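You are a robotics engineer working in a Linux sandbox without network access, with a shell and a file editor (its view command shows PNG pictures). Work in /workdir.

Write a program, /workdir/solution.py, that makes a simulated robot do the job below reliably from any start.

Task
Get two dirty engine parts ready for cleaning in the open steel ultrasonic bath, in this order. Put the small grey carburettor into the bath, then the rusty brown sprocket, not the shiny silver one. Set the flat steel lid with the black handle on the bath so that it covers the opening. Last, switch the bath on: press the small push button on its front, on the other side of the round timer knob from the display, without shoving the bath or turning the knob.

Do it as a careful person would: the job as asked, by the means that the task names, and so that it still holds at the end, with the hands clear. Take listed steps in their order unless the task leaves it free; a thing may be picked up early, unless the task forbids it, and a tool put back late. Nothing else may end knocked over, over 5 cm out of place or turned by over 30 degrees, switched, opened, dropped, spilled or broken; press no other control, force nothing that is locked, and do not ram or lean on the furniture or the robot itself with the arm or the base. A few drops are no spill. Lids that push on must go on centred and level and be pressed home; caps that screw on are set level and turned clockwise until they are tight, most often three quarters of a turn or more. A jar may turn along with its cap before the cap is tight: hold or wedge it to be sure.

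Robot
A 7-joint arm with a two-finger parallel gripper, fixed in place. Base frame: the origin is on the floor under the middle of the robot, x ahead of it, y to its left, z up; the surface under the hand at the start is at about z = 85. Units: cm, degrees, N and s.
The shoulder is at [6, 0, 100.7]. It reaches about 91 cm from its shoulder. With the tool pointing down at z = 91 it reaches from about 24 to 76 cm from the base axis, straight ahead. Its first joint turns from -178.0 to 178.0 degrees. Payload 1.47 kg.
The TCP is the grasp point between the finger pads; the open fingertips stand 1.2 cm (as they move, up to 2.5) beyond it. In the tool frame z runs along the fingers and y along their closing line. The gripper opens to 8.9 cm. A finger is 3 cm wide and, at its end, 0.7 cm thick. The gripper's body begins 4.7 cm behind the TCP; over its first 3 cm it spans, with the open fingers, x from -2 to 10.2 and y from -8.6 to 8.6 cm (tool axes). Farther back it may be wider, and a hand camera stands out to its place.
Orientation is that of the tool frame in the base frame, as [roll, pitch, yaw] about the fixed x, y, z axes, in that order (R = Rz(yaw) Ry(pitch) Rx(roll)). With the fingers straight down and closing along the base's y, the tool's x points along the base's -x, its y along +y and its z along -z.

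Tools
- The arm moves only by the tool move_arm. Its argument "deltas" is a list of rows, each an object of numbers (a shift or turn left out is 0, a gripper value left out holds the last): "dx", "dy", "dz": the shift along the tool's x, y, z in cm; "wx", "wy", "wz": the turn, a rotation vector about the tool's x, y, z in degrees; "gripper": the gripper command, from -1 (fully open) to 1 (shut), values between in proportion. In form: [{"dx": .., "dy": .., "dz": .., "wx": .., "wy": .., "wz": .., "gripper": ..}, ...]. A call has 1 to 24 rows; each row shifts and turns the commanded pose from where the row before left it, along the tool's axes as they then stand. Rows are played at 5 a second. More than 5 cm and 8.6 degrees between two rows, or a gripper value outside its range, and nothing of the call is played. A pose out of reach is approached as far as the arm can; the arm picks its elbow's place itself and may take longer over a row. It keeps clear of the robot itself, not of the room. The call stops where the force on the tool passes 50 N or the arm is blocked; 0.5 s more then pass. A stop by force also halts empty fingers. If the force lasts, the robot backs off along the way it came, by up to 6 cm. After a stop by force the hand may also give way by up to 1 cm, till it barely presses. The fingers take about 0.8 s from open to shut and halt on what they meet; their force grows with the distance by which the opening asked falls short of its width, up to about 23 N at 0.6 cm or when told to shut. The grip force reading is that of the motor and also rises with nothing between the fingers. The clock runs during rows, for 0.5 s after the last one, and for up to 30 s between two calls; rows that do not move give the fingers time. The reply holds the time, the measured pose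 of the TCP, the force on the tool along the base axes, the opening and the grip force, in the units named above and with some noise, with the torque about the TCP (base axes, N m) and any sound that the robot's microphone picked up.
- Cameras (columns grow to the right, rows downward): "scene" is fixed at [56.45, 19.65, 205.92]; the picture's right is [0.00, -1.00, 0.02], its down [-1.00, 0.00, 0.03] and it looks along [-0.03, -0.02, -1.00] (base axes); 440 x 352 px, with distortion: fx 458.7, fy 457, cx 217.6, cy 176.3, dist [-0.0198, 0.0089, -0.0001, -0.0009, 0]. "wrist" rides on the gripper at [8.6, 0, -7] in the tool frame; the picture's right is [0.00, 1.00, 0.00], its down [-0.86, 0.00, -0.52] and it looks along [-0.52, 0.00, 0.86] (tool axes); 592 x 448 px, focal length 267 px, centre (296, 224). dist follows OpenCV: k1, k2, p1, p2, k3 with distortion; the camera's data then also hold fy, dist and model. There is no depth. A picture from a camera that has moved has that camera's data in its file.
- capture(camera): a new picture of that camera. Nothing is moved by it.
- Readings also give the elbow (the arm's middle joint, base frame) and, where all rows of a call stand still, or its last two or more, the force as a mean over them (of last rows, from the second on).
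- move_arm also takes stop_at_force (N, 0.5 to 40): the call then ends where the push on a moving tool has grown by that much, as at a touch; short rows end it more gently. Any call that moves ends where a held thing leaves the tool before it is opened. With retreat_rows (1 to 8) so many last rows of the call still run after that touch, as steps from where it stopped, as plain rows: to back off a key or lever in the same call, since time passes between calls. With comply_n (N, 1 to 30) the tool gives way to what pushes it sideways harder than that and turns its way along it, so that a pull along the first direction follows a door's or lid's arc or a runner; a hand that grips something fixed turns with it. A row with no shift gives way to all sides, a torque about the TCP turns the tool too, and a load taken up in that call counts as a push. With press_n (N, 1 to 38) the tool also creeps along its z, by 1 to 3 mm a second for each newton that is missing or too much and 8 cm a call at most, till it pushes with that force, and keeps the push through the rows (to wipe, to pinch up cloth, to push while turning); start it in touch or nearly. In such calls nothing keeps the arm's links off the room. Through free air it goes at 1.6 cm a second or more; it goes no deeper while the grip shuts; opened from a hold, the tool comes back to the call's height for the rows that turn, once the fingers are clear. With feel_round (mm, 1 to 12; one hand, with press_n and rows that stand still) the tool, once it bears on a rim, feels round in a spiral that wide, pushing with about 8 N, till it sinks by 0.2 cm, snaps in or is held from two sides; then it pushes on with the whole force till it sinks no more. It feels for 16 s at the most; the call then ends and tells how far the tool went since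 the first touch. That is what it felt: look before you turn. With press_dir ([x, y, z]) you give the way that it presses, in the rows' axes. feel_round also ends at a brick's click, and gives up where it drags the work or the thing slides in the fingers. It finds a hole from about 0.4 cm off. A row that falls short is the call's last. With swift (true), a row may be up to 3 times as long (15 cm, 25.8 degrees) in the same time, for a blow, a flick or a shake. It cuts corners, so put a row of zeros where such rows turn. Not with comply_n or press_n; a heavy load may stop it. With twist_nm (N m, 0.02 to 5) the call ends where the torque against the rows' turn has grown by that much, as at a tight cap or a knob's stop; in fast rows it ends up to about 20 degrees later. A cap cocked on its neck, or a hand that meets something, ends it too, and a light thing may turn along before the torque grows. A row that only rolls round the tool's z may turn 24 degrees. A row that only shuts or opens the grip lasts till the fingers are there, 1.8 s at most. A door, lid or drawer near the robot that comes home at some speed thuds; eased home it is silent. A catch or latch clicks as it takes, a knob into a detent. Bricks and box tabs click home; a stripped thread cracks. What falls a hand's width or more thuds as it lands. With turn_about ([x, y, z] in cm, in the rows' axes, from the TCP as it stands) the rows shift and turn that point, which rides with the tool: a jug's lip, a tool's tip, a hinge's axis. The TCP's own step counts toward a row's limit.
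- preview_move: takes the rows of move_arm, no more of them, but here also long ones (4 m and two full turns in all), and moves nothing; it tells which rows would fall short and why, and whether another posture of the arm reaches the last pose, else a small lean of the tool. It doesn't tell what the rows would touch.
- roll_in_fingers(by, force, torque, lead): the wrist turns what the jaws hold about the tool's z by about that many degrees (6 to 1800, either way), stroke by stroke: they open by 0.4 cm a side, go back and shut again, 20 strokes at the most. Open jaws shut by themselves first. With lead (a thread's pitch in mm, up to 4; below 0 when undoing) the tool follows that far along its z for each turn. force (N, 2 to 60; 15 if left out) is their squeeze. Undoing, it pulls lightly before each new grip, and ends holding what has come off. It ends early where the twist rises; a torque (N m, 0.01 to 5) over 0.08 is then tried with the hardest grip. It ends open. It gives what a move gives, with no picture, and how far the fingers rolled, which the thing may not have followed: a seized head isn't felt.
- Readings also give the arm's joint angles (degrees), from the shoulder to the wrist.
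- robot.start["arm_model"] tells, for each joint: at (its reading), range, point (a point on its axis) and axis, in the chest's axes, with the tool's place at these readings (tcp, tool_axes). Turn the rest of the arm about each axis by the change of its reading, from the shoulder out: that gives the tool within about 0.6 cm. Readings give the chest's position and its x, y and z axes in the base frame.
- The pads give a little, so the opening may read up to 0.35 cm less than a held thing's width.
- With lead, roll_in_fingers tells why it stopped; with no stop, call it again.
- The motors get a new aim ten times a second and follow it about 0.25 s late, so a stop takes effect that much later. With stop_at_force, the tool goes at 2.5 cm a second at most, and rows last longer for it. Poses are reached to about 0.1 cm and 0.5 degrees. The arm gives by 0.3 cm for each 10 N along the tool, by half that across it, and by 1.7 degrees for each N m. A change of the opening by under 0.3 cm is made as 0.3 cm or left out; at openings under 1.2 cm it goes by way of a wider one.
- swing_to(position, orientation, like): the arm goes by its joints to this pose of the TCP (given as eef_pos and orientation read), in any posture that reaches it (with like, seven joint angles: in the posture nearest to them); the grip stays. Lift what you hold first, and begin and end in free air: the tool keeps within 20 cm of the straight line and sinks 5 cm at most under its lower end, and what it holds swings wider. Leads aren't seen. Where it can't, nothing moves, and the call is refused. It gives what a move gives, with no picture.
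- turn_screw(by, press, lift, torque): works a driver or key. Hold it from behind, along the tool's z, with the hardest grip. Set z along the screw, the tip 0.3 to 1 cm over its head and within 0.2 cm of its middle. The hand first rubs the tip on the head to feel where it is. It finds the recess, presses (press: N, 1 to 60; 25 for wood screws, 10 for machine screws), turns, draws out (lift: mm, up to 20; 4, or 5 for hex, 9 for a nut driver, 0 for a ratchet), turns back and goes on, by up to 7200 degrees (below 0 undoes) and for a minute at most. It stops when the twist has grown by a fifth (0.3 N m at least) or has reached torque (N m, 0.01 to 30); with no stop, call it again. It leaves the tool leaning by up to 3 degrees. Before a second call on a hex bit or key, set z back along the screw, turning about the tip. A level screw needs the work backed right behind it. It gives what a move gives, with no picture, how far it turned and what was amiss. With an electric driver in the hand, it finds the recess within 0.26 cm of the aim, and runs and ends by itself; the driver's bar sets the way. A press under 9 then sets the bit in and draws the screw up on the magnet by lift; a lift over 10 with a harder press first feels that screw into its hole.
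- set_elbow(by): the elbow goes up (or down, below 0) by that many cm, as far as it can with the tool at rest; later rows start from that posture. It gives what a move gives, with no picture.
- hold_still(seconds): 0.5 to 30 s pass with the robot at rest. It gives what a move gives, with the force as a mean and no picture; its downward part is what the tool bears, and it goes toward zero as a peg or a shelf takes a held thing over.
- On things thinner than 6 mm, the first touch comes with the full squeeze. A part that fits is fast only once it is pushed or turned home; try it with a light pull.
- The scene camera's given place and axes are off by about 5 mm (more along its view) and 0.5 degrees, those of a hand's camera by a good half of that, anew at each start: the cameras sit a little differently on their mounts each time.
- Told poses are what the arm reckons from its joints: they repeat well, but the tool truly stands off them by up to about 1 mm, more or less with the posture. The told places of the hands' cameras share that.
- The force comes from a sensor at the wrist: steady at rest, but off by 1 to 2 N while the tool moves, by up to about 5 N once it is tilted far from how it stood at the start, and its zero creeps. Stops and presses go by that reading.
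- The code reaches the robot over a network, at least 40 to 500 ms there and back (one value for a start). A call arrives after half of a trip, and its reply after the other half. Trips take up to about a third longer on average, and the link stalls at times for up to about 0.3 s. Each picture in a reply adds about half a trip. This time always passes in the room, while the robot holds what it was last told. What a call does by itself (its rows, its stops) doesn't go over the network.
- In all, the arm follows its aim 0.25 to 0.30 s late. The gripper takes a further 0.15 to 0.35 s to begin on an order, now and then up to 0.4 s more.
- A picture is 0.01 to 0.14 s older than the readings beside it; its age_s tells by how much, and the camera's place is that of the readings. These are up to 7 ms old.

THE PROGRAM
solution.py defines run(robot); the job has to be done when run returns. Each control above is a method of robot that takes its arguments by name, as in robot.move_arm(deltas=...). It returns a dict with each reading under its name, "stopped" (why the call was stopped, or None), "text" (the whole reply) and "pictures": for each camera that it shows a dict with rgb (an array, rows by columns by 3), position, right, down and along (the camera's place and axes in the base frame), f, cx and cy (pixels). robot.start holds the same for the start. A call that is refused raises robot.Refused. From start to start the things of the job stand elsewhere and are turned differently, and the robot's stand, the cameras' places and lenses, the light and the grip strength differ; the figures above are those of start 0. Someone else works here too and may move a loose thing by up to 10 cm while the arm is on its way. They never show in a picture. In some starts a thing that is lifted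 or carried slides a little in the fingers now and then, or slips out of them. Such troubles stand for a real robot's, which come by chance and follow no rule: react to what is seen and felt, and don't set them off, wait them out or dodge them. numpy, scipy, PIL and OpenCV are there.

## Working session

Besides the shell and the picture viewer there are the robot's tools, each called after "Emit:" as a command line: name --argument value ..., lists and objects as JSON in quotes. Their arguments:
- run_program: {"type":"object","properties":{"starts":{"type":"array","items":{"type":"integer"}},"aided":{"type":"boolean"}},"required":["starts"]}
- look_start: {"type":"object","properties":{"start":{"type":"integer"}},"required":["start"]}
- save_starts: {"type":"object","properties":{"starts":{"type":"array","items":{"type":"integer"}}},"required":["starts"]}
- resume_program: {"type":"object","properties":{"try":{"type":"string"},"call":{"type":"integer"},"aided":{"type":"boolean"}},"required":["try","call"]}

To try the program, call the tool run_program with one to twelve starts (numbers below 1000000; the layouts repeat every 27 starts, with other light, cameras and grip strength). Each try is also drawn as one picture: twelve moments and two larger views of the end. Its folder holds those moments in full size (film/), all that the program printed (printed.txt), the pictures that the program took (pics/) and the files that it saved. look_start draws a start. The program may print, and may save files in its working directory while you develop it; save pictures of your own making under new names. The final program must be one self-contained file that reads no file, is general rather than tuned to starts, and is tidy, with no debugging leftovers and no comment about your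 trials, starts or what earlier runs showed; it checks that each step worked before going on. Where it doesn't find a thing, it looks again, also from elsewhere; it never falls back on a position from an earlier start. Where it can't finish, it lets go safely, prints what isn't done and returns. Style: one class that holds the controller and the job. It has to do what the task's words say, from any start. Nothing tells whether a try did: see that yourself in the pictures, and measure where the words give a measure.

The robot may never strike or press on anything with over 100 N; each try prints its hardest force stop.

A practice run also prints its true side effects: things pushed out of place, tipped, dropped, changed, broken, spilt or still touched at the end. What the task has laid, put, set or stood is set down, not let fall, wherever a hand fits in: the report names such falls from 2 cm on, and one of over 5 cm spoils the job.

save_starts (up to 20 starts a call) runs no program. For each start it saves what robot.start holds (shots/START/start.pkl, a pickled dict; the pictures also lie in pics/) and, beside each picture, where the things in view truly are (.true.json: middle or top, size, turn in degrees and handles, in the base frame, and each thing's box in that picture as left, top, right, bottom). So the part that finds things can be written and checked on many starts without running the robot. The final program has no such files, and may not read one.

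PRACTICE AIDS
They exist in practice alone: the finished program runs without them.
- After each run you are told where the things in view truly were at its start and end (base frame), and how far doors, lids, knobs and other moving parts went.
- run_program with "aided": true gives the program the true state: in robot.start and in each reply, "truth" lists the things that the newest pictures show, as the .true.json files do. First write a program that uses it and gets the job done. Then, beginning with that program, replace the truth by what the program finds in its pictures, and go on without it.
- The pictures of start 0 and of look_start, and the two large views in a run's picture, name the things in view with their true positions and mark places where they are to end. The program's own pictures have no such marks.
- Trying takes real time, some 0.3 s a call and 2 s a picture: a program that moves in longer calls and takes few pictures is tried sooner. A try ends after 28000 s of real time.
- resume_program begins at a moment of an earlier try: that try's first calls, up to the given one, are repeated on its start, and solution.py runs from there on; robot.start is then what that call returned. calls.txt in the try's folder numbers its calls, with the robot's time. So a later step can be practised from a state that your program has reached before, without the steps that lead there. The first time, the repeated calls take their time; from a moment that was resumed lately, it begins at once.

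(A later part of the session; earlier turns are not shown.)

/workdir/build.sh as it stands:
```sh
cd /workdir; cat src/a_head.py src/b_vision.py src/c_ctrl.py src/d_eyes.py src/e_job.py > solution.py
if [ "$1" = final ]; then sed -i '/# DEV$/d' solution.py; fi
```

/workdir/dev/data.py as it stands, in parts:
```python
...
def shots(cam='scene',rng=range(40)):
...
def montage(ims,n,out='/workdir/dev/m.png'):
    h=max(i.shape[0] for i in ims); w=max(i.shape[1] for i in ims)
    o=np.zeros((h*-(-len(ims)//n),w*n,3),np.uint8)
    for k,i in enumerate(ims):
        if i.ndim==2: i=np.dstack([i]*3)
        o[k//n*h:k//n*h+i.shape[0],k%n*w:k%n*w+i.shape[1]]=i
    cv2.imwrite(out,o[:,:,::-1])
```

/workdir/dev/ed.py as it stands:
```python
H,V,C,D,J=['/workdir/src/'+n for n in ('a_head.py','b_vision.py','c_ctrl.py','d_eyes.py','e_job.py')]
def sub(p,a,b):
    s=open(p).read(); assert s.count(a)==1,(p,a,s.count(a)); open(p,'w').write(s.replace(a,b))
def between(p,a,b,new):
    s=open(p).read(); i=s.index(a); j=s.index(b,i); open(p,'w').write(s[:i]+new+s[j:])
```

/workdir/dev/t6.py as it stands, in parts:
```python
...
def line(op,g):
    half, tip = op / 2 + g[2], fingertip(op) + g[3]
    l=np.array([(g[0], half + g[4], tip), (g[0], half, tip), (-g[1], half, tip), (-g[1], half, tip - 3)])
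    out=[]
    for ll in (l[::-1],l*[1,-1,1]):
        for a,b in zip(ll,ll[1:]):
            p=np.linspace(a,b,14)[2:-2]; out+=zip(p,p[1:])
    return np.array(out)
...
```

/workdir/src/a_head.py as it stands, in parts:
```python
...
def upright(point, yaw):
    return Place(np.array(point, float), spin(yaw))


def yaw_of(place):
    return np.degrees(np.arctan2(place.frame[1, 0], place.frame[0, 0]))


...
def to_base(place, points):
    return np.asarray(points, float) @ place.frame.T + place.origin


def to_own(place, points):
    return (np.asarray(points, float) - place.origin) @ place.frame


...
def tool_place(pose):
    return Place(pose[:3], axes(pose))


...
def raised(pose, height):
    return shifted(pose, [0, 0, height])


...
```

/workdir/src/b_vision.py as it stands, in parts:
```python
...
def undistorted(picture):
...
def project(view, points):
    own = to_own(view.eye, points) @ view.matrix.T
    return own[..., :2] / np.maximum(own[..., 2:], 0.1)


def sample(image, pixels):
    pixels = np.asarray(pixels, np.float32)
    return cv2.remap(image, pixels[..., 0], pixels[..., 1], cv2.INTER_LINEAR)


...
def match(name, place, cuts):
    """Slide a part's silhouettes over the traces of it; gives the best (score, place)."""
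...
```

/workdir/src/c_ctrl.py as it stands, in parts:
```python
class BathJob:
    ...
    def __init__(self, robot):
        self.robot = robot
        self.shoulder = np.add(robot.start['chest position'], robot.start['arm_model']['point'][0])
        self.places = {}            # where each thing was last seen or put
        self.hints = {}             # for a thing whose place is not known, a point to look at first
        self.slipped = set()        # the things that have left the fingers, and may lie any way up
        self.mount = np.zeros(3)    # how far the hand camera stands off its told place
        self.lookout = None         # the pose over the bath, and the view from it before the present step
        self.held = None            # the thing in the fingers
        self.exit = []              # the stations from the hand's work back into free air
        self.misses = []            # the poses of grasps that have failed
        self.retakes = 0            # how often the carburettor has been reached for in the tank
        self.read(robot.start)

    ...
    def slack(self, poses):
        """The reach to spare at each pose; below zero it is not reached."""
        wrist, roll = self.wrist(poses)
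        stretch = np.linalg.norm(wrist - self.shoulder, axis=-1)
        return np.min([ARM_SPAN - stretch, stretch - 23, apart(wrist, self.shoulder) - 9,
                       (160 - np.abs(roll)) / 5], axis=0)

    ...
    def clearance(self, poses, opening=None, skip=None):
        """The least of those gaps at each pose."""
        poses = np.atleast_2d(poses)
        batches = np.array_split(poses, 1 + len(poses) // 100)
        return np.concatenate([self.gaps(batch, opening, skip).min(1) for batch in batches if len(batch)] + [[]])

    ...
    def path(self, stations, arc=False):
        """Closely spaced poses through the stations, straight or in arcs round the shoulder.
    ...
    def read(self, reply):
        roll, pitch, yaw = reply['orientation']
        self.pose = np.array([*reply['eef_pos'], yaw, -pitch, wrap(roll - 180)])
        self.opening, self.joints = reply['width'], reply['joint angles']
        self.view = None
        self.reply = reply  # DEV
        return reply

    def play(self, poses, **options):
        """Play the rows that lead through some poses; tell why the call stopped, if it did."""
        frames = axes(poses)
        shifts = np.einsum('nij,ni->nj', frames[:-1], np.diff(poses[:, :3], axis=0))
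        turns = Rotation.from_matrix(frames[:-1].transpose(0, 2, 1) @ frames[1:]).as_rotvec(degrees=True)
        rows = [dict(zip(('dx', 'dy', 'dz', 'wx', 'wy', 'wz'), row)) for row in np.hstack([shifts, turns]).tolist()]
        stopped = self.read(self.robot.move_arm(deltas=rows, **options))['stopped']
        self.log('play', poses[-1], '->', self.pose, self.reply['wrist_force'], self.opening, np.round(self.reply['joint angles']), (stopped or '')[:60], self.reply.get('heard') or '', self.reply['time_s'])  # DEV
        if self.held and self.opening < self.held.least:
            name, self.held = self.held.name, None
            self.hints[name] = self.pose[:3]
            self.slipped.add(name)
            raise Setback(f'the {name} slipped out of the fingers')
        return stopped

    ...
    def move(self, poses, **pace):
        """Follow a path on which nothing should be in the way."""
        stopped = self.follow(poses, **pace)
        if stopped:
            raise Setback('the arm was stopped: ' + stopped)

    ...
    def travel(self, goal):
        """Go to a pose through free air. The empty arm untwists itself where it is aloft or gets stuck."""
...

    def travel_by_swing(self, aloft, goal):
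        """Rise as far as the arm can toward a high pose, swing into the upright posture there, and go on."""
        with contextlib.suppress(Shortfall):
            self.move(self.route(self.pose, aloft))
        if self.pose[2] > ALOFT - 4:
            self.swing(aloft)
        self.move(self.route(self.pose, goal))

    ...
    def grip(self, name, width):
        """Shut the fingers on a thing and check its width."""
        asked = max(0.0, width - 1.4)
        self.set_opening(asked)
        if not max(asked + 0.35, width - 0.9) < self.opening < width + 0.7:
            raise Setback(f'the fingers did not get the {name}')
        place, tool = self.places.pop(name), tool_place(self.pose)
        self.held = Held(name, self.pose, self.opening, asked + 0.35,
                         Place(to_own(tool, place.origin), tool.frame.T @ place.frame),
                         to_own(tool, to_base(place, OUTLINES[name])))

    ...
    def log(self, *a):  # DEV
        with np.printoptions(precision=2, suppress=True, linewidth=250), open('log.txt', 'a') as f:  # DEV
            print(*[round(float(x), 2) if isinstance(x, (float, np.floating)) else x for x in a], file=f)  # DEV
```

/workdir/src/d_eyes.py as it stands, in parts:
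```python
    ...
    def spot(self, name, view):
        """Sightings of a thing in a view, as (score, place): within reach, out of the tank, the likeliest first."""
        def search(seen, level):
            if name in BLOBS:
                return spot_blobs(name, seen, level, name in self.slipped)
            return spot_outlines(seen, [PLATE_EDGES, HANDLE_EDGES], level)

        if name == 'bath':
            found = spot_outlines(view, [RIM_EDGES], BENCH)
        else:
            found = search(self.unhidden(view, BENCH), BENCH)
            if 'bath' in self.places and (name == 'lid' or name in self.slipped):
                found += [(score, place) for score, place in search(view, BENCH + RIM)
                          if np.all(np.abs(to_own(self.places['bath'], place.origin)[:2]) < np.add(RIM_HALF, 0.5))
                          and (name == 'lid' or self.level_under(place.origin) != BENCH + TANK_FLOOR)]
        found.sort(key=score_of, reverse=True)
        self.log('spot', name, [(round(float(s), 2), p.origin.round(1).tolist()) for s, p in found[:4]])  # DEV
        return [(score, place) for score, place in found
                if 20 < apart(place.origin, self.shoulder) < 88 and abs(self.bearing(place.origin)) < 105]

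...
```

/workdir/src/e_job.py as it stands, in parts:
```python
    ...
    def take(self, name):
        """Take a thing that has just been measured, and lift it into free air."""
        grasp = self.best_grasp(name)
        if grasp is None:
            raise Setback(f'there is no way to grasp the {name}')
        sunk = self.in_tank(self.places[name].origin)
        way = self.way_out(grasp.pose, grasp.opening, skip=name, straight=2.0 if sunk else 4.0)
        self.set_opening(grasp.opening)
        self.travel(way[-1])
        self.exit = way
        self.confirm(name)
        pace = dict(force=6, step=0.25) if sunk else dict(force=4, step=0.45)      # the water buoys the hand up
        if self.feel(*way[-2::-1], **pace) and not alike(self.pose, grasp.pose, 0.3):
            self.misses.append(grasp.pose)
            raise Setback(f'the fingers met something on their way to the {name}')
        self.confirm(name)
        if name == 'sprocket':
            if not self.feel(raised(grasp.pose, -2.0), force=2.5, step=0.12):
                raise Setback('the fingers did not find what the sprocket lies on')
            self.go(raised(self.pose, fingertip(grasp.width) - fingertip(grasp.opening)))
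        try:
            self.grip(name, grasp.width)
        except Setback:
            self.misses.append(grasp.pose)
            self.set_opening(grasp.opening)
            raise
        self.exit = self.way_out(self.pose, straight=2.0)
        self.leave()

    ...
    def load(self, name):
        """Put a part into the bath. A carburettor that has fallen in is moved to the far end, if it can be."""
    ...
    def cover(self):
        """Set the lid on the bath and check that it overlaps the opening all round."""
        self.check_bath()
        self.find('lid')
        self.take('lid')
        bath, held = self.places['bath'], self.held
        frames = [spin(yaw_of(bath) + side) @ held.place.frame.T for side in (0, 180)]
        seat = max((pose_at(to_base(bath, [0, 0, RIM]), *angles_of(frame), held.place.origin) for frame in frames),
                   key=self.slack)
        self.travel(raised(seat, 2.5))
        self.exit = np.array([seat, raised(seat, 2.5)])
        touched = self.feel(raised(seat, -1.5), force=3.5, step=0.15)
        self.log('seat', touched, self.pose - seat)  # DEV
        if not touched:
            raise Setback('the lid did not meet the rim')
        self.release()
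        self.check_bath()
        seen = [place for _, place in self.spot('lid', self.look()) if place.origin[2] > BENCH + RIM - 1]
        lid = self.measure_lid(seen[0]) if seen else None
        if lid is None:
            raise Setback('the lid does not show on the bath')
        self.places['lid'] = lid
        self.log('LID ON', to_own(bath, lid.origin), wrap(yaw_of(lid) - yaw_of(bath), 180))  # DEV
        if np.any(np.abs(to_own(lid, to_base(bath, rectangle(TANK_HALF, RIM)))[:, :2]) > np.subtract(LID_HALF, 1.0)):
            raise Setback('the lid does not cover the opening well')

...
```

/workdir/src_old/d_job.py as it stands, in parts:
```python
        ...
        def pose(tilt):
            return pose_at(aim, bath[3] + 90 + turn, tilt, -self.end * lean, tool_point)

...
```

View /workdir/runs/036_start138/film.png

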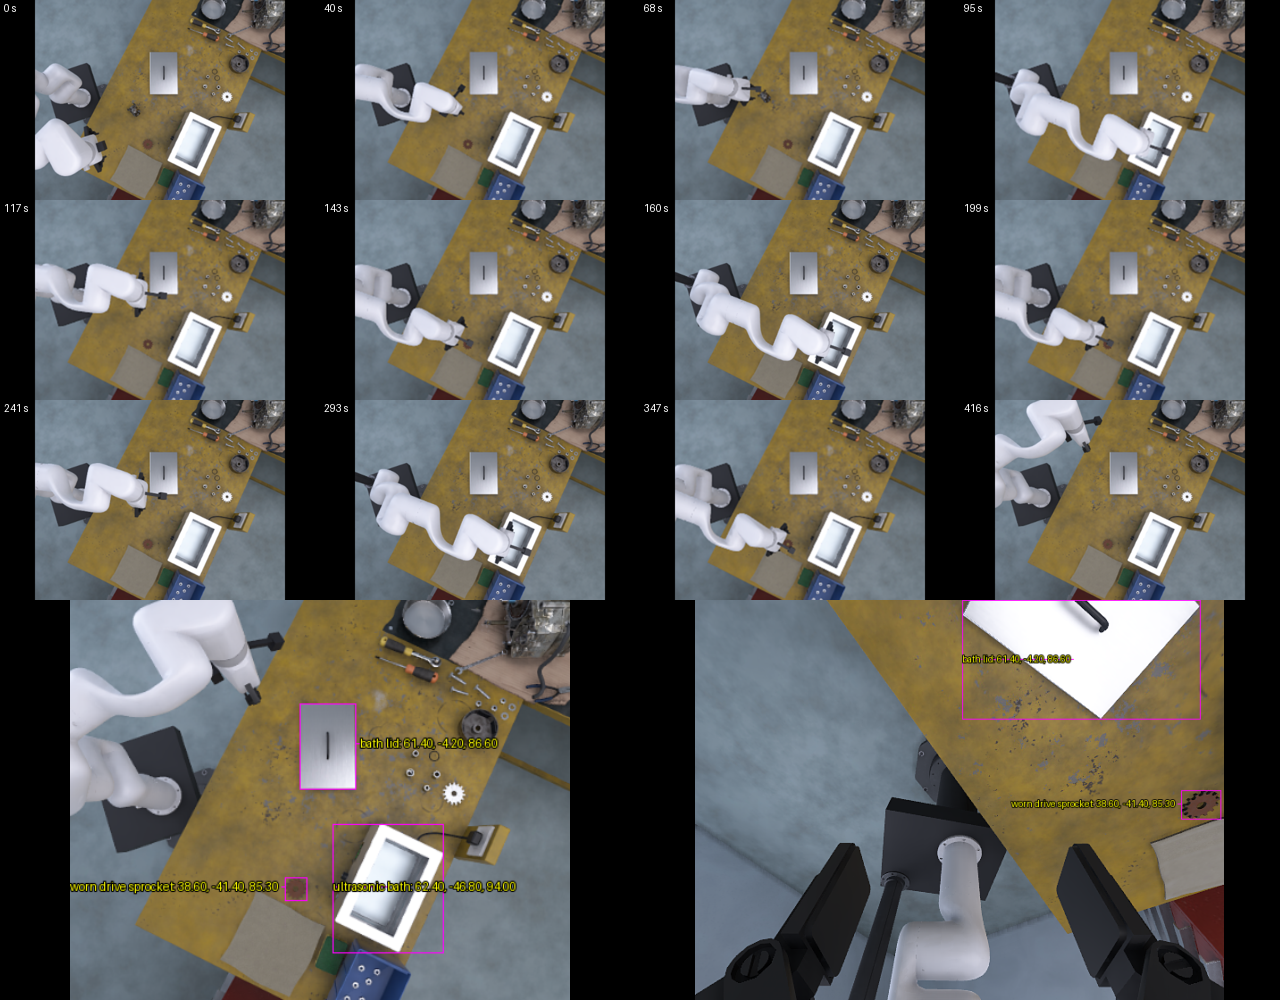

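```bash
cd /workdir && for n in 132 135 142 133 134; do echo == $n; sed -n '/^button/,$p' runs/036_start$n/log.txt | grep -v -E '^(swing|spot)' | cut -c1-20,50-250 | head -14; done; head -8 runs/036_start131/log.txt | cut -c1-200; cat dev/w.py | head -30
```

```text
== 132
button [ 9.47 -9.2  
opening 0.0 0.0 16.7.11  92.91 -93.5   -0.    48.  ]
play [ 67.86  -4.48 -> [ 67.88  -4.47  88.74 -93.5   -0.    48.1 ] [-0.3, -0.3, -0.4] 0.0 [-44.  35.  57. 121.  60. -31.  18.]   237.5
play [ 68.58  -4.51 -> [ 68.15  -4.47  88.86 -93.5   -0.1   48.1 ] [-0.1, -0.4, -0.4] 0.0 [-43.  35.  56. 120.  60. -30.  18.]  click 243.4
play [ 61.87  -4.11 -> [ 61.84  -4.15  92.58 -93.5   -0.    48.1 ] [-0.1, 0.1, -0.4] 0.0 [-60.  20.  71. 135.  60. -26.  27.]   245.7
pic 17 switch_on_att
SETBACK the lamp has
play [ 61.77  -4.14 -> [ 61.74  -4.13  92.92 -93.5   -0.    48.  ] [0.1, -0.3, -0.7] 0.0 [-61.  19.  71. 136.  60. -24.  27.]   248.0
opening 8.9 8.87 0.14.13  92.92 -93.5   -0.    48.  ]
pic 18 look_from_swi
button [ 9.48 -9.2  
play [ 61.87  -4.13 -> [ 61.84  -4.17  92.66 -93.5   -0.    48.  ] [-0.5, -0.1, -0.1] 8.87 [-60.  20.  71. 135.  60. -25.  27.]   252.3
pic 19 switch_on_att
opening 0.0 0.0 16.3-4.18  92.67 -93.5   -0.    48.  ]
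== 135
button [ 9.36 -9.2  
play [ 54.31   9.12 -> [ 54.3    9.17  92.64 -93.3    0.2   48.  ] [0.2, -0.1, -0.1] 8.85 [-71. -27.  73. 151. -49. -19. 159.]   295.8
pic 24 switch_on_att
opening 0.0 0.0 22.49.15  92.64 -93.3    0.2   48.  ]
play [ 60.3    8.78 -> [ 60.23   8.76  88.68 -93.3    0.2   48.  ] [-0.1, -0.2, 0.1] 0.0 [-103.  -31.  105.  142.  -37.  -25.  152.]   301.9
play [ 60.93   8.72 -> [ 60.57   8.77  88.86 -93.3    0.2   48.1 ] [0.3, -0.3, 0.0] 0.0 [-104.  -31.  106.  141.  -37.  -24.  151.]  click 307.8
play [ 54.31   9.12 -> [ 54.22   9.11  92.56 -93.3   -0.2   47.7 ] [0.1, -0.3, 0.0] 0.0 [-68. -24.  72. 153. -38. -17. 148.]   310.1
pic 25 switch_on_att
SETBACK the lamp has
play [ 54.2    8.99 -> [ 54.23   9.06  92.87 -93.3    0.2   48.1 ] [0.0, -0.1, -0.1] 0.0 [-66. -24.  71. 153. -38. -17. 148.]   312.3
opening 8.9 8.88 0.1.06  92.87 -93.3    0.2   48.1 ]
pic 26 look_from_swi
button [ 9.36 -9.2  
opening 0.0 0.0 22.4.06  92.87 -93.3    0.2   48.1 ]
== 142
button [ 9.47 -9.2  
play [ 58.68  -3.49 -> [ 58.68  -3.53  92.6  -89.9    0.3   47.9 ] [0.0, -0.6, 0.0] 8.88 [ 104.   -5. -108.  149.    1.  -19.   82.]   192.7
pic 17 switch_on_att
opening 0.0 0.0 22.7.53  92.6  -89.9    0.3   47.9 ]
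play [ 64.68  -3.48 -> [ 64.69  -3.5   88.68 -89.9   -0.1   48.2 ] [0.6, -0.9, -0.1] 0.0 [ 141.  -22. -138.  136.   26.  -24.   56.]   198.6
play [ 65.39  -3.5  -> [ 64.99  -3.54  88.86 -89.9   -0.1   48.3 ] [0.1, -0.4, -0.1] 0.0 [ 142.  -22. -138.  135.   27.  -24.   55.]  click 204.5
play [ 58.68  -3.49 -> [ 58.61  -3.4   92.56 -90.2   -0.1   47.8 ] [0.2, -1.0, 0.5] 0.0 [ 100.   -7. -102.  149.    9.  -19.   76.]   206.7
pic 18 switch_on_att
SETBACK the lamp has
play [ 58.58  -3.51 -> [ 58.69  -3.57  92.89 -90.1   -0.2   47.8 ] [-0.2, -0.5, -0.1] 0.0 [ 96.  -6. -99. 149.   7. -18.  77.]   208.7
opening 8.9 8.88 0.03.58  92.93 -89.9   -0.    48.1 ]
pic 19 look_from_swi
button [ 9.47 -9.2  
play [ 58.68  -3.48 -> [ 58.72  -3.37  92.66 -89.9   -0.    48.1 ] [0.3, -0.6, -0.1] 8.88 [ 101.   -7. -103.  149.    9.  -19.   75.]   212.6
== 133
button [ 9.53 -9.2  
play [ 47.45  35.63 -> [ 47.44  35.55  92.62 -45.    -0.    47.9 ] [0.5, -0.3, 0.2] 8.89 [ 156.  -12. -109.  144.   28.  -19.   56.]   230.6
pic 18 switch_on_att
opening 0.0 0.0 23.262  92.63 -45.    -0.    47.9 ]
play [ 51.71  39.86 -> [ 51.7   39.79  88.7  -45.4   -0.    47.8 ] [0.3, -0.7, 0.5] 0.0 [ 175.  -34. -119.  126.   56.  -29.   19.]   237.5
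play [ 52.2   40.28 -> [ 51.96  39.92  88.82 -45.4   -0.    47.9 ] [0.9, -0.2, -0.2] 0.0 [ 172.  -39. -113.  123.   61.  -34.   10.]  click 243.6
play [ 47.45  35.63 -> [ 47.38  35.71  92.55 -45.     0.1   48.  ] [0.7, -0.1, -0.4] 0.0 [153. -29. -96. 136.  64. -30.  14.]   246.1
pic 19 switch_on_att
play [ 36.28  26.14 -> [ 36.23  26.1  118.64  40.4    0.2   -0.1 ] [0.7, -0.1, -0.9] 0.0 [ 82. -14. -34.  92.  -8.  99.   8.]   251.6
opening 8.9 8.89 0.06.14 118.69  40.7   -0.2   -0.1 ]
== 134
button [ 9.43 -9.2  
play [ 58.97  10.89 -> [ 58.97  10.94  92.66 -96.8    0.1   48.  ] [0.0, 0.0, 0.1] 8.88 [ 94.  21. -72. 142.  37. -12.  88.]   207.6
pic 17 switch_on_att
opening 0.0 0.0 22.793  92.61 -96.8    0.1   48.  ]
play [ 64.93  10.19 -> [ 64.83  10.26  88.72 -96.8    0.1   48.  ] [-0.2, 0.0, 0.0] 0.0 [ 59.  26. -42. 133.  26. -16.  96.]   214.1
play [ 65.53  10.18 -> [ 65.8   10.14  88.78 -96.8    0.1   48.  ] [0.0, -0.3, 0.1] 0.0 [ 56.  27. -41. 131.  25. -16.  96.]  click 220.2
play [ 58.97  10.89 -> [ 58.96  10.84  92.67 -96.4   -0.4   48.1 ] [0.1, 0.0, -0.1] 0.0 [ 92.  19. -70. 142.  40. -13.  84.]   222.8
pic 18 switch_on_att
play [ 45.19   8.02 -> [ 45.18   8.15 118.71  11.5    0.1   -0.3 ] [-0.2, 0.4, -0.2] 0.0 [ 144.   14. -141.   92.    9.  100.   -8.]   228.7
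opening 8.9 8.88 0.001 118.74  11.6   -0.    -0.1 ]
spot bath [(0.81, [61.0, 48.5, 85.0]), (0.34, [71.0, 59.5, 85.0]), (0.31, [50.5, 65.5, 85.0]), (0.26, [55.5, 43.0, 85.0])]
spot lid [(0.31, [63.5, 51.5, 103.0]), (0.28, [65.0, 39.0, 103.0]), (0.26, [68.5, 43.0, 103.0]), (0.25, [4.5, 7.5, 85.0])]
spot carburettor [(0.65, [45.0, 37.0, 88.8]), (0.35, [59.0, 78.5, 88.8]), (0.32, [29.0, 91.0, 88.8]), (0.22, [-5.0, 16.5, 88.8])]
spot sprocket [(0.6, [31.5, 25.5, 85.0]), (0.35, [8.5, 87.0, 85.0]), (0.33, [4.5, 79.5, 85.0])]
swing [ 26.09  29.88 126.7   56.1    0.     0.  ] [ 26.13  29.88 126.71  56.3    0.1   -0.2 ] [49.1, -9.9, 5.7, 76.0, 0.9, 113.7, -1.2] None
play [ 56.34  44.39 117.51  41.41  20.     0.  ] -> [ 56.31  44.27 117.34  41.3   19.9    0.1 ] [0.0, -0.3, -0.3] 8.89 [44. 31. -5. 46.  3. 83. -1.]   15.6
pic 1 look_from_find
spot bath [(0.77, [60.5, 48.5, 85.0]), (0.42, [56.0, 53.5, 85.0]), (0.4, [66.0, 43.0, 85.0]), (0.28, [71.0, 59.0, 85.0])]
# workbench for unaided runs' pickles
import sys,glob,pickle; sys.path.insert(0,'/workdir/dev')
from data import montage
exec(open('/workdir/src/a_head.py').read()+open('/workdir/src/b_vision.py').read())
cv2.setNumThreads(0)
def load(run,n):
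    f=glob.glob(f'/workdir/runs/{run}/p{n:02d}_*.pkl')[0]
    pic,pose,op,st=pickle.load(open(f,'rb'))
    places={k:Place(*v) for k,v in st['places'].items()}
    v=without(remounted(undistorted(pic),st['mount']),tool_place(pose),hand_parts(op))
    return v,places,pose
def draw(cut,mask,place,name,k=2.5,gain=1.6):
    im=cv2.resize(np.clip(cut.rgb*gain,0,255).astype(np.uint8),None,fx=k,fy=k)
    im[cv2.resize(cut.clear,None,fx=k,fy=k)==0]//=2
    for m,c in ((mask,(255,0,255)),(silhouette(cut,place,CORNERS[name]),(0,255,0))):
        cv2.drawContours(im,cv2.findContours(cv2.resize(m,None,fx=k,fy=k),cv2.RETR_LIST,cv2.CHAIN_APPROX_NONE)[0],-1,c,1)
    return im
```

```bash
cd /workdir && cat dev/resume.sh; tail -22 runs/036_start132/calls.txt | cut -c1-150; ls runs/036_start132/*.pkl | tail -6
```

```text
# dev/resume.sh STATE_PKL LOOKOUT_PKL 'python body using job'   -> solution.py with a resume harness
cd /workdir; sh build.sh
cat >> solution.py <<EOF


def run(robot):
    import pickle
    first = pickle.load(open('/workdir/shots/0/start.pkl', 'rb'))
    for key in ('chest position', 'arm_model'):
        robot.start.setdefault(key, first[key])
    job = BathJob(robot)
    state = pickle.load(open('/workdir/runs/$1', 'rb'))[3]
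    job.mount, job.places = state['mount'], {k: Place(*v) for k, v in state['places'].items()}
    pic, pose, opening, _ = pickle.load(open('/workdir/runs/$2', 'rb'))
    job.lookout = pose, without(remounted(undistorted(pic), job.mount), tool_place(pose), hand_parts(opening))
    $3
EOF
65 218.2 s capture
66 227.4 s move_arm
67 231.3 s move_arm
68 231.5 s capture
69 233.3 s move_arm
70 237.5 s move_arm
71 243.4 s move_arm
72 245.7 s move_arm
73 245.9 s capture
74 248.0 s move_arm
75 250.0 s move_arm
76 250.2 s capture
77 252.3 s move_arm
78 252.5 s capture
79 255.0 s move_arm
80 259.1 s move_arm
81 265.2 s move_arm
82 267.6 s move_arm
83 267.9 s capture
84 272.9 s move_arm
85 275.1 s swing_to
86 277.1 s move_arm
runs/036_start132/p15_look_from_check_bath.pkl
runs/036_start132/p16_look_from_switch_on.pkl
runs/036_start132/p17_switch_on_attempt.pkl
runs/036_start132/p18_look_from_switch_on.pkl
runs/036_start132/p19_switch_on_attempt.pkl
runs/036_start132/p20_switch_on_attempt.pkl
```

```bash
cd /workdir && cat > /tmp/e.py <<'EOF'
import sys; sys.path.insert(0,'/workdir/dev')
from ed import *
sub(C,"""        self.slipped = set()        # the things that have left the fingers, and may lie any way up
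""","""        self.handled = set()        # the things that have been lifted, and may since lie anywhere and any way up
""")
sub(C,"""            self.slipped.add(name)
""","")
sub(C,"""        place, tool = self.places.pop(name), tool_place(self.pose)
""","""        place, tool = self.places.pop(name), tool_place(self.pose)
        self.handled.add(name)
""")
sub(D,"""            if 'bath' in self.places and (name == 'lid' or name in self.slipped):""","""            if 'bath' in self.places and name in self.handled:""")
s=open(D).read().replace('self.slipped','self.handled'); open(D,'w').write(s)
EOF
python /tmp/e.py; grep -n slipped src/*.py
sh dev/resume.sh 036_start132/p17_switch_on_attempt.pkl 036_start132/p15_look_from_check_bath.pkl '
    bath=job.places["bath"]; inward=bath.frame[:,1]; p0=job.pose.copy(); button=np.array([9.47,-9.2,2.6]); job.keep=lambda p:None
    for force,n in [(6,23),(6,23),(6,23),(6,23),(10,23),(10,23),(10,23),(10,23),(6,12),(6,12),(6,12),(6,12),(4,23),(4,23),(4,23),(4,23)]:
        depths = np.r_[np.linspace(0, 1.9, n), 1.3, 0.7]
        job.play(np.array([shifted(job.pose, depth * inward) for depth in depths]), stop_at_force=force, retreat_rows=2)
        r=job.reply; d=(job.pose-p0)[:3]@inward
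        job.go(shifted(p0,-6*inward+[0,0,3.9]))
        print(force,n,round(d+1.2,2),r.get("heard"),r["stopped"],lamp_is_lit(job.look(),bath,button), r["text"][:0 if force!=10 else 150].replace("\n"," "))
        job.go(p0)'
```

```text
src/c_ctrl.py:169:            raise Setback(f'the {name} slipped out of the fingers')
```

Emit:
resume_program --try "036_start132" --call 70

```text
start 132: the program ran to its end; ended at 406 s after 64 calls; force stops 0; side effects: none; picture: runs/037_start132/film.png
truly, at the start (base frame, cm): carburettor middle [60.1, 7.1, 89.3], turned -79.0 degrees; ultrasonic bath middle [81.1, 4.3, 94.0], turned -93.0 degrees; worn drive sprocket middle [49.4, 3.3, 85.3], turned -25.0 degrees; bath lid middle [50.2, 39.3, 86.6], turned -26.0 degrees
truly, at the end (base frame, cm): ultrasonic bath middle [81.0, 4.3, 94.0], turned -94.0 degrees; bath lid middle [80.9, 4.2, 104.6], turned -93.0 degrees; ultrasonic bath power button middle [71.4, -4.6, 87.6], slid to -0.0 (shut 0.0, open 0.2); ultrasonic bath timer knob middle [71.1, 1.5, 88.2], turned to 0.0 degrees (shut 0.0, open 270.0); sponge middle [73.9, -19.0, 86.6]; nut middle [83.5, -19.0, 85.8], turned -90.0 degrees; microfibre cloth middle [57.8, -24.0, 85.3], its own corners [[46.4, -12.2, 85.3], [45.9, -34.6, 85.3], [68.5, -35.3, 85.5], [69.0, -12.9, 85.4]], 100% lying open; nut middle [88.0, -18.0, 85.8], turned 25.0 degrees; parts bin middle [85.5, -23.5, 91.2], turned 0.0 degrees; nut middle [84.0, -24.0, 85.8], turned -44.0 degrees; nut middle [87.0, -21.5, 85.8], turned -67.0 degrees; nut middle [83.5, -28.5, 85.8], turned 2.0 degrees; nut middle [87.5, -27.0, 85.8], turned -21.0 degrees; ultrasonic bath cord middle [90.1, 24.0, 88.4]; ultrasonic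 bath plug middle [93.8, 27.0, 99.0], turned -90.0 degrees; 10 mm socket middle [78.5, 36.5, 86.3], turned 80.0 degrees
truly, parts that move: ultrasonic bath timer knob turns from 0 (shut) to 270 (open) degrees: 0 at the start, 0 to 0 on the way, 0 at the end; ultrasonic bath power button slides from 0 (shut) to 2 (open) mm: -0 at the start, -0 to -0 on the way, -0 at the end
6 23 1.5 click None False 
6 23 1.55 click None True 
6 23 1.54 click None False 
6 23 1.49 click None True 
10 23 2.17 click None False time_s: 287.7 eef_pos: [68.83, -4.52, 88.94] orientation: [-131.8, 0.3, -93.5] wrist_force: [0.2, 0.0, -0.2] wrist_torque: [0.04, 0.03, 0.0] width: 0.
10 23 1.88 click None True time_s: 298.8 eef_pos: [68.54, -4.49, 88.81] orientation: [-132.2, 0.0, -93.5] wrist_force: [-0.2, 0.1, -0.3] wrist_torque: [0.03, -0.03, -0.01] width
10 23 2.17 click None False time_s: 310.1 eef_pos: [68.82, -4.6, 88.89] orientation: [-131.9, -0.2, -93.6] wrist_force: [-0.1, -0.4, -0.1] wrist_torque: [0.1, 0.02, 0.06] width: 
10 23 1.77 click None True time_s: 321.0 eef_pos: [68.43, -4.45, 88.96] orientation: [-131.9, 0.1, -93.4] wrist_force: [0.2, -0.3, -0.4] wrist_torque: [0.07, 0.01, 0.04] width: 
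6 12 1.44 click None False 
6 12 1.56 click None True 
6 12 1.49 click None False 
6 12 1.52 click None True 
4 23 1.47 click None False 
4 23 1.48 click None True 
4 23 1.54 click None False 
4 23 1.43 click None True
```

```bash
cd /workdir && cat > dev/slips.py <<'EOF'
import re,glob,sys,numpy as np
def vec(s): return np.array(s.split(),float)
for f in sorted(glob.glob('/workdir/runs/0[2-9]*/log.txt')):
    if int(f.split('/')[3][:3])<int(sys.argv[1]): continue
    L=open(f).read().split('\n'); g=None
    for i,l in enumerate(L):
        if l.startswith('opening') : 
            m=re.findall(r'\[([^\]]*)\]',l); g=vec(m[-1]); gi=i
        m=re.match(r'SETBACK the (\w+) slipped',l)
        if m:
            n=m[1]; j=i-1
            while not L[j].startswith('play'): j-=1
            p=vec(re.findall(r'\[([^\]]*)\]',L[j])[1]); k=sum(x.startswith('play') for x in L[gi:j+1])
            nxt=next((x for x in L[i:] if re.match(f'(FOUND|IN TANK) {n}',x)),None)
            q=vec(re.findall(r'\[([^\]]*)\]',nxt)[0]) if nxt else None
            print(f.split('/')[3],n[:4],'call',k,'up %.0f'%(p[2]-g[2]),'far %.0f'%np.linalg.norm((p-g)[:2]),'lost' if q is None else '%s rolled %.0f tilt %s'%(nxt[:2],np.linalg.norm((q-p[:3])[:2]),nxt.split()[-1]))
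EOF
python dev/slips.py 20
```

```text
023_start2 carb call 1 up 6 far 0 IN rolled 31 tilt 128.15
024_start10 carb call 2 up 17 far 13 lost
024_start4 lid call 1 up 4 far 1 FO rolled 1 tilt 0.0
024_start4 lid call 1 up 6 far 1 FO rolled 1 tilt 0.0
024_start7 spro call 2 up 22 far 31 IN rolled 2 tilt 0.0
025_start1 carb call 1 up 6 far 0 FO rolled 0 tilt 0.0
025_start10 lid call 2 up 15 far 5 FO rolled 3 tilt 0.0
025_start7 carb call 1 up 6 far 0 FO rolled 0 tilt 0.0
027_start7 spro call 1 up 12 far 3 IN rolled 2 tilt 0.0
031_start121 carb call 1 up 6 far 2 FO rolled 2 tilt 0.0
031_start124 spro call 2 up 17 far 15 FO rolled 4 tilt 0.0
031_start124 spro call 2 up 21 far 22 IN rolled 4 tilt 0.0
031_start130 spro call 2 up 22 far 5 lost
032_start130 carb call 2 up 12 far 11 FO rolled 16 tilt 111.79
032_start130 carb call 5 up 6 far 0 FO rolled 10 tilt 107.02
032_start130 carb call 1 up 5 far 1 FO rolled 1 tilt 90.93
032_start130 carb call 2 up 11 far 6 FO rolled 10 tilt 115.04
032_start130 spro call 1 up 6 far 0 lost
035_start130 carb call 2 up 14 far 14 FO rolled 30 tilt 108.43
036_start138 carb call 2 up 12 far 11 lost
```

```bash
cd /workdir && python - <<'EOF'
import json,glob,numpy as np,collections
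f=sorted(glob.glob('shots/0/pics/*.true.json')); print(f); d=json.load(open(f[0])); print(str(d)[:900])
EOF
cat dev/data.py | head -40
```

```text
['shots/0/pics/000_scene.true.json', 'shots/0/pics/000_wrist.true.json']
{'time_s': 0.0, 'things': [{'name': 'carburettor', 'centre': [51.6, 28.8, 89.3], 'size': [7.1, 6.0, 8.6], 'yaw': -98.0, 'tilt': 0, 'foot_top_z': [85.0, 93.6], 'box': [157, 167, 188, 191]}, {'name': 'ultrasonic bath', 'centre': [73.3, 17.4, 94.0], 'size': [27.0, 17.6, 18.0], 'yaw': -93.0, 'tilt': 0, 'foot_top_z': [85.0, 103.0], 'box': [156, 39, 282, 130]}, {'name': 'worn drive sprocket', 'centre': [38.9, -12.3, 85.3], 'size': [6.1, 6.1, 0.6], 'yaw': 167.0, 'tilt': 0, 'foot_top_z': [85.0, 85.6], 'box': [318, 214, 343, 237]}, {'name': 'bath lid', 'centre': [49.6, 45.9, 86.6], 'size': [26.2, 16.8, 3.1], 'yaw': -172.0, 'tilt': 0, 'foot_top_z': [85.0, 88.1], 'handles': [[49.6, 45.9, 87.6]], 'box': [68, 131, 148, 239]}, {'name': 'ultrasonic bath power button', 'centre': [63.8, 8.5, 87.6], 'handles': [[63.6, 8.5, 87.6]], 'moves': 'slides', 'axis': [1.0, -0.05, 0.0], 'now': -0.0, 'shut_open': [0.
import glob,pickle,numpy as np,cv2,json
NAMES = {'bath': 'ultrasonic bath', 'lid': 'bath lid', 'sprocket': 'worn drive sprocket', 'carburettor': 'carburettor'}
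def items(pattern, runs=('010','011','014')):
    for r in runs:
        for f in sorted(glob.glob(f'/workdir/runs/{r}_*/p??_{pattern}.pkl')):
            pic,pose,op,tr=pickle.load(open(f,'rb'))
            T={k:t for k,v in NAMES.items() for t in tr if t['name']==v}
            yield f.split('/')[-2].replace('start','')+'/'+f.split('/')[-1][:-4],pic,pose,op,T
def shots(cam='scene',rng=range(40)):
    for n in rng:
        s=pickle.load(open(f'/workdir/shots/{n}/start.pkl','rb'))
        T={}
        for c in ('scene','wrist'):
            for t in json.load(open(f'/workdir/shots/{n}/pics/000_{c}.true.json'))['things']:
                for k,v in NAMES.items():
                    if t['name']==v: T[k]=t
        yield n,s,s['pictures'][cam],T
def montage(ims,n,out='/workdir/dev/m.png'):
    h=max(i.shape[0] for i in ims); w=max(i.shape[1] for i in ims)
    o=np.zeros((h*-(-len(ims)//n),w*n,3),np.uint8)
    for k,i in enumerate(ims):
        if i.ndim==2: i=np.dstack([i]*3)
        o[k//n*h:k//n*h+i.shape[0],k%n*w:k%n*w+i.shape[1]]=i
    cv2.imwrite(out,o[:,:,::-1])
```

```bash
cd /workdir && cat > dev/lay.py <<'EOF'
import sys; sys.path.insert(0,'/workdir/dev')
from w import *
from data import shots
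ims=[]
for n,s,pic,T in shots(rng=[0,2,3,5,7,11,14,16,18,20,23,25]):
    v=undistorted(pic); b=upright([*T['bath']['centre'][:2],85],T['bath']['yaw'])
    if to_own(b,[6,0,100])[1]>0: b=upright(b.origin,yaw_of(b)+180)
    x,y=np.meshgrid(np.arange(-62,62,.35),np.arange(22,-52,-.35))
    im=sample(v.rgb,project(v,to_base(b,np.dstack([x,y,0*x]))))
    for k in ('lid','carburettor','sprocket'):
        if k in T:
            o=to_own(b,T[k]['centre']); cv2.line(im,(int((o[0]+62)/.35),int((22-o[1])/.35)),(int(62/.35),int(22/.35)),(255,0,255),1)
    ims.append(im)
montage(ims,3)
EOF
python dev/lay.py
```

```text
(no output)
```

View /workdir/dev/m.png

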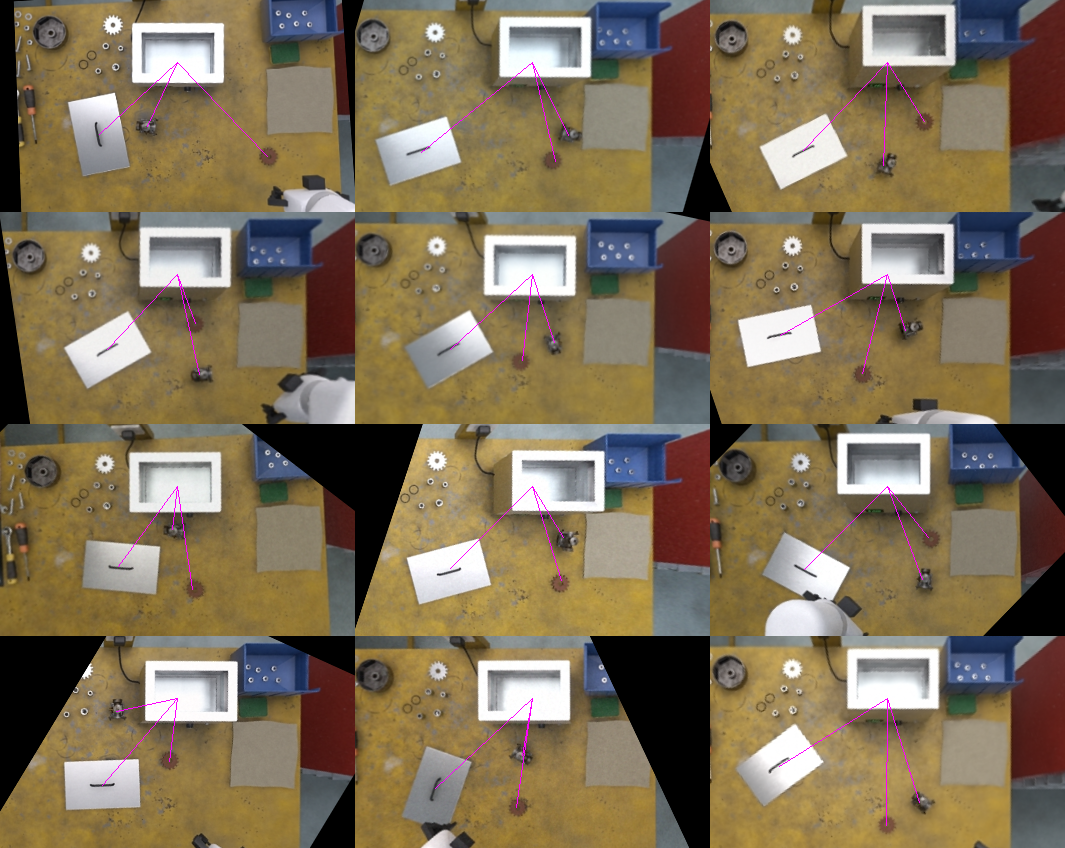

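```bash
cd /workdir && cat > /tmp/e.py <<'EOF'
import sys; sys.path.insert(0,'/workdir/dev')
from ed import *
sub(C,"""    def travel_by_swing(self, aloft, goal):""",'''    def carry(self, goal):
        """Take the held thing to a pose over the bath: low and level as far as there is room, and then up."""
        low = self.path([self.pose, np.r_[goal[:2], self.pose[2], goal[3], self.pose[4:]]])
        count = np.argmax((self.slack(low) < 1.0) | (self.clearance(low) < 3.0))
        if count > 2:
            with contextlib.suppress(Shortfall):
                self.move(low[:count], step=3.0, turn=6.0)
        self.travel(goal)

    def travel_by_swing(self, aloft, goal):''')
sub(J,"""        self.travel(way[-1])
        self.exit = way
        halt""","""        self.carry(way[-1])
        self.exit = way
        halt""")
sub(J,"        self.travel(raised(seat, 2.5))","        self.carry(raised(seat, 2.5))")
EOF
python /tmp/e.py; sh build.sh
OPENBLAS_NUM_THREADS=1 timeout 570 python dev/mock.py 0 2>&1 | cut -c1-200
```

```text
0 11s 119 |gc w2.8 p12 h5.1|x-6.8 y-1.0 p12 l7 c0.50/0.91 n8|fall-0.1|gs w6.1 p0 h0.5|x2.3 y2.9 p12 l0 c0.15/0.15 n11|gl w0.9 p14 h1.1
1 12s 112 |gc w2.9 p12 h4.7|x-5.2 y-0.9 p15 l7 c0.43/1.09 n8|fall-0.1|gs w6.1 p0 h0.5|x2.3 y2.9 p12 l0 c0.15/0.14 n11|gl w0.9 p18 h1.1
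2 10s 110 |gc w2.8 p12 h4.8|x-6.8 y-0.9 p14 l7 c0.50/0.90 n8|fall-0.1|gs w6.1 p0 h0.5|x2.3 y1.4 p12 l0 c0.29/0.62 n11|fall0.4|gl w0.9 p20 h1.1
3 10s 116 |gc w2.8 p12 h4.9|x-6.5 y-0.9 p12 l7 c0.50/0.87 n8|fall-0.1|gs w6.1 p0 h0.5|x2.3 y1.4 p12 l0 c0.29/0.62 n11|fall0.4|gl w0.9 p20 h1.1
4 10s 110 |gc w2.8 p12 h5.1|x6.7 y-0.9 p15 l-7 c0.41/0.89 n8|fall-0.1|gs w6.1 p0 h0.5|x-2.3 y2.9 p12 l0 c0.15/0.15 n11|gl w0.9 p15 h1.1
5 12s 122 |gc w2.9 p16 h4.8|x-6.5 y-0.9 p18 l7 c0.46/0.88 n8|fall-0.1|gs w6.1 p0 h0.5|x1.5 y3.0 p21 l7 c0.14/0.15 n11|gl w0.9 p26 h1.0
6 11s 117 |gc w2.8 p16 h4.8|x-6.6 y-0.9 p16 l7 c0.50/0.88 n8|fall-0.1|gs w6.1 p0 h0.5|x1.5 y3.0 p20 l7 c0.15/0.15 n11|gl w0.9 p26 h1.0
7 10s 110 |gc w2.8 p12 h4.8|x-6.8 y-1.0 p15 l7 c0.50/0.91 n9|fall-0.1|gs w6.1 p0 h0.5|x2.3 y2.9 p12 l0 c0.15/0.15 n11|gl w0.9 p17 h1.1
8 10s 119 |gc w2.8 p12 h4.8|x-6.7 y-0.9 p14 l7 c0.50/0.90 n8|fall-0.1|gs w6.1 p0 h0.5|x2.3 y2.9 p12 l0 c0.15/0.15 n11|gl w0.9 p14 h1.1
9 10s 110 |gc w2.8 p12 h5.1|x-6.9 y-1.1 p12 l14 c0.48/0.92 n8|fall-0.1|gs w6.1 p0 h0.5|x2.3 y2.9 p12 l0 c0.15/0.14 n11|gl w0.9 p18 h1.1
10 10s 107 |gc w2.8 p12 h4.8|x-6.8 y-1.0 p15 l7 c0.50/0.91 n8|fall-0.1|gs w6.1 p0 h0.5|x2.3 y2.9 p12 l0 c0.15/0.15 n11|gl w0.9 p14 h1.1
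11 16s 111 |gc w2.8 p18 h4.8|x-6.6 y0.9 p22 l7 c0.47/0.89 n8|fall-0.1|gs w6.1 p0 h0.5|x2.3 y3.1 p24 l0 c0.06/0.14 n10|fall1.0|gl w0.9 p28 h1.0
12 11s 111 |gc w2.8 p12 h5.1|x-6.9 y-1.1 p12 l14 c0.48/0.92 n8|fall-0.1|gs w6.1 p0 h0.5|x2.3 y1.4 p12 l0 c0.29/0.62 n11|fall0.4|gl w0.9 p20 h1.1
13 10s 112 |gc w2.9 p12 h4.7|x-5.2 y-1.0 p15 l7 c0.45/1.10 n8|fall-0.1|gs w6.1 p0 h0.5|x2.3 y2.9 p12 l0 c0.15/0.14 n11|gl w0.9 p18 h1.1
14 10s 105 |gc w2.9 p24 h5.7|x6.3 y-0.8 p12 l-14 c0.50/0.85 n8|fall-0.1|gs w6.1 p0 h0.5|x-1.5 y1.4 p14 l-7 c0.20/0.40 n11|fall0.2|gl w0.9 p21 h1.1
15 15s 112 |gc w2.9 p18 h4.8|x-6.9 y-1.1 p16 l14 c0.50/0.92 n8|fall-0.1|gs w6.1 p0 h0.5|x2.3 y3.1 p24 l0 c0.06/0.14 n10|fall1.0|gl w0.9 p28 h1.0
16 13s 111 |gc w3.0 p22 h4.6|x-6.5 y0.0 p21 l7 c0.45/0.87 n8|fall-0.1|gs w6.1 p0 h0.5|x1.5 y3.0 p22 l7 c0.07/0.14 n10|fall0.7|gl w0.9 p27 h1.0
17 10s 120 |gc w2.8 p12 h5.1|x-6.8 y-1.0 p12 l7 c0.50/0.91 n8|fall-0.1|gs w6.1 p0 h0.5|x2.3 y2.9 p12 l0 c0.15/0.14 n11|gl w0.9 p18 h1.1
18 10s 108 |gc w2.8 p12 h5.1|x5.8 y-0.9 p12 l-7 c0.50/1.04 n8|fall-0.1|gs w6.1 p0 h0.5|x-1.5 y1.4 p14 l-7 c0.20/0.41 n11|fall0.2|gl w0.9 p20 h1.1
19 11s 111 |gc w2.8 p12 h4.9|x-6.5 y-0.9 p12 l7 c0.50/0.87 n8|fall-0.1|gs w6.1 p0 h0.5|x2.3 y2.9 p12 l0 c0.15/0.14 n11|gl w0.9 p18 h1.1
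20 10s 109 |gc w2.8 p12 h5.4|x-4.5 y-1.0 p12 l0 c0.50/1.11 n8|fall-0.1|gs w6.1 p0 h0.5|x1.5 y1.4 p14 l7 c0.20/0.40 n11|fall0.2|gl w0.9 p20 h1.1
21 9s 115 |gc w2.8 p12 h4.9|x-6.5 y-0.9 p12 l7 c0.50/0.87 n8|fall-0.1|gs w6.1 p0 h0.5|x2.3 y1.4 p12 l0 c0.29/0.68 n11|fall0.4|gl w0.9 p20 h1.1
22 11s 118 |gc w2.8 p12 h5.1|x-6.9 y-1.1 p12 l14 c0.48/0.92 n8|fall-0.1|gs w6.1 p0 h0.5|x2.3 y1.4 p14 l0 c0.15/0.41 n11|fall0.1|gl w0.9 p22 h1.0
23 11s 115 |gc w2.8 p12 h5.1|x6.6 y-0.9 p15 l-7 c0.45/0.88 n9|fall-0.1|gs w6.1 p0 h0.5|x-2.3 y1.4 p12 l0 c0.29/0.63 n11|fall0.4|gl w0.9 p20 h1.1
24 11s 114 |gc w2.8 p14 h4.8|x-6.8 y-0.9 p15 l7 c0.47/0.91 n8|fall-0.1|gs w6.1 p0 h0.5|x2.3 y3.0 p20 l0 c0.15/0.14 n11|gl w0.9 p24 h1.0
25 11s 118 |gc w2.8 p12 h4.8|x-6.6 y-0.9 p12 l7 c0.50/0.89 n8|fall-0.1|gs w6.1 p0 h0.5|x2.3 y1.4 p12 l0 c0.29/0.62 n11|fall0.4|gl w0.9 p20 h1.1
26 10s 114 |gc w2.8 p15 h4.8|x-6.7 y-0.9 p15 l7 c0.47/0.89 n8|fall-0.1|gs w6.1 p0 h0.5|x0.8 y1.4 p14 l7 c0.20/0.41 n11|fall0.2|gl w0.9 p24 h1.0
```

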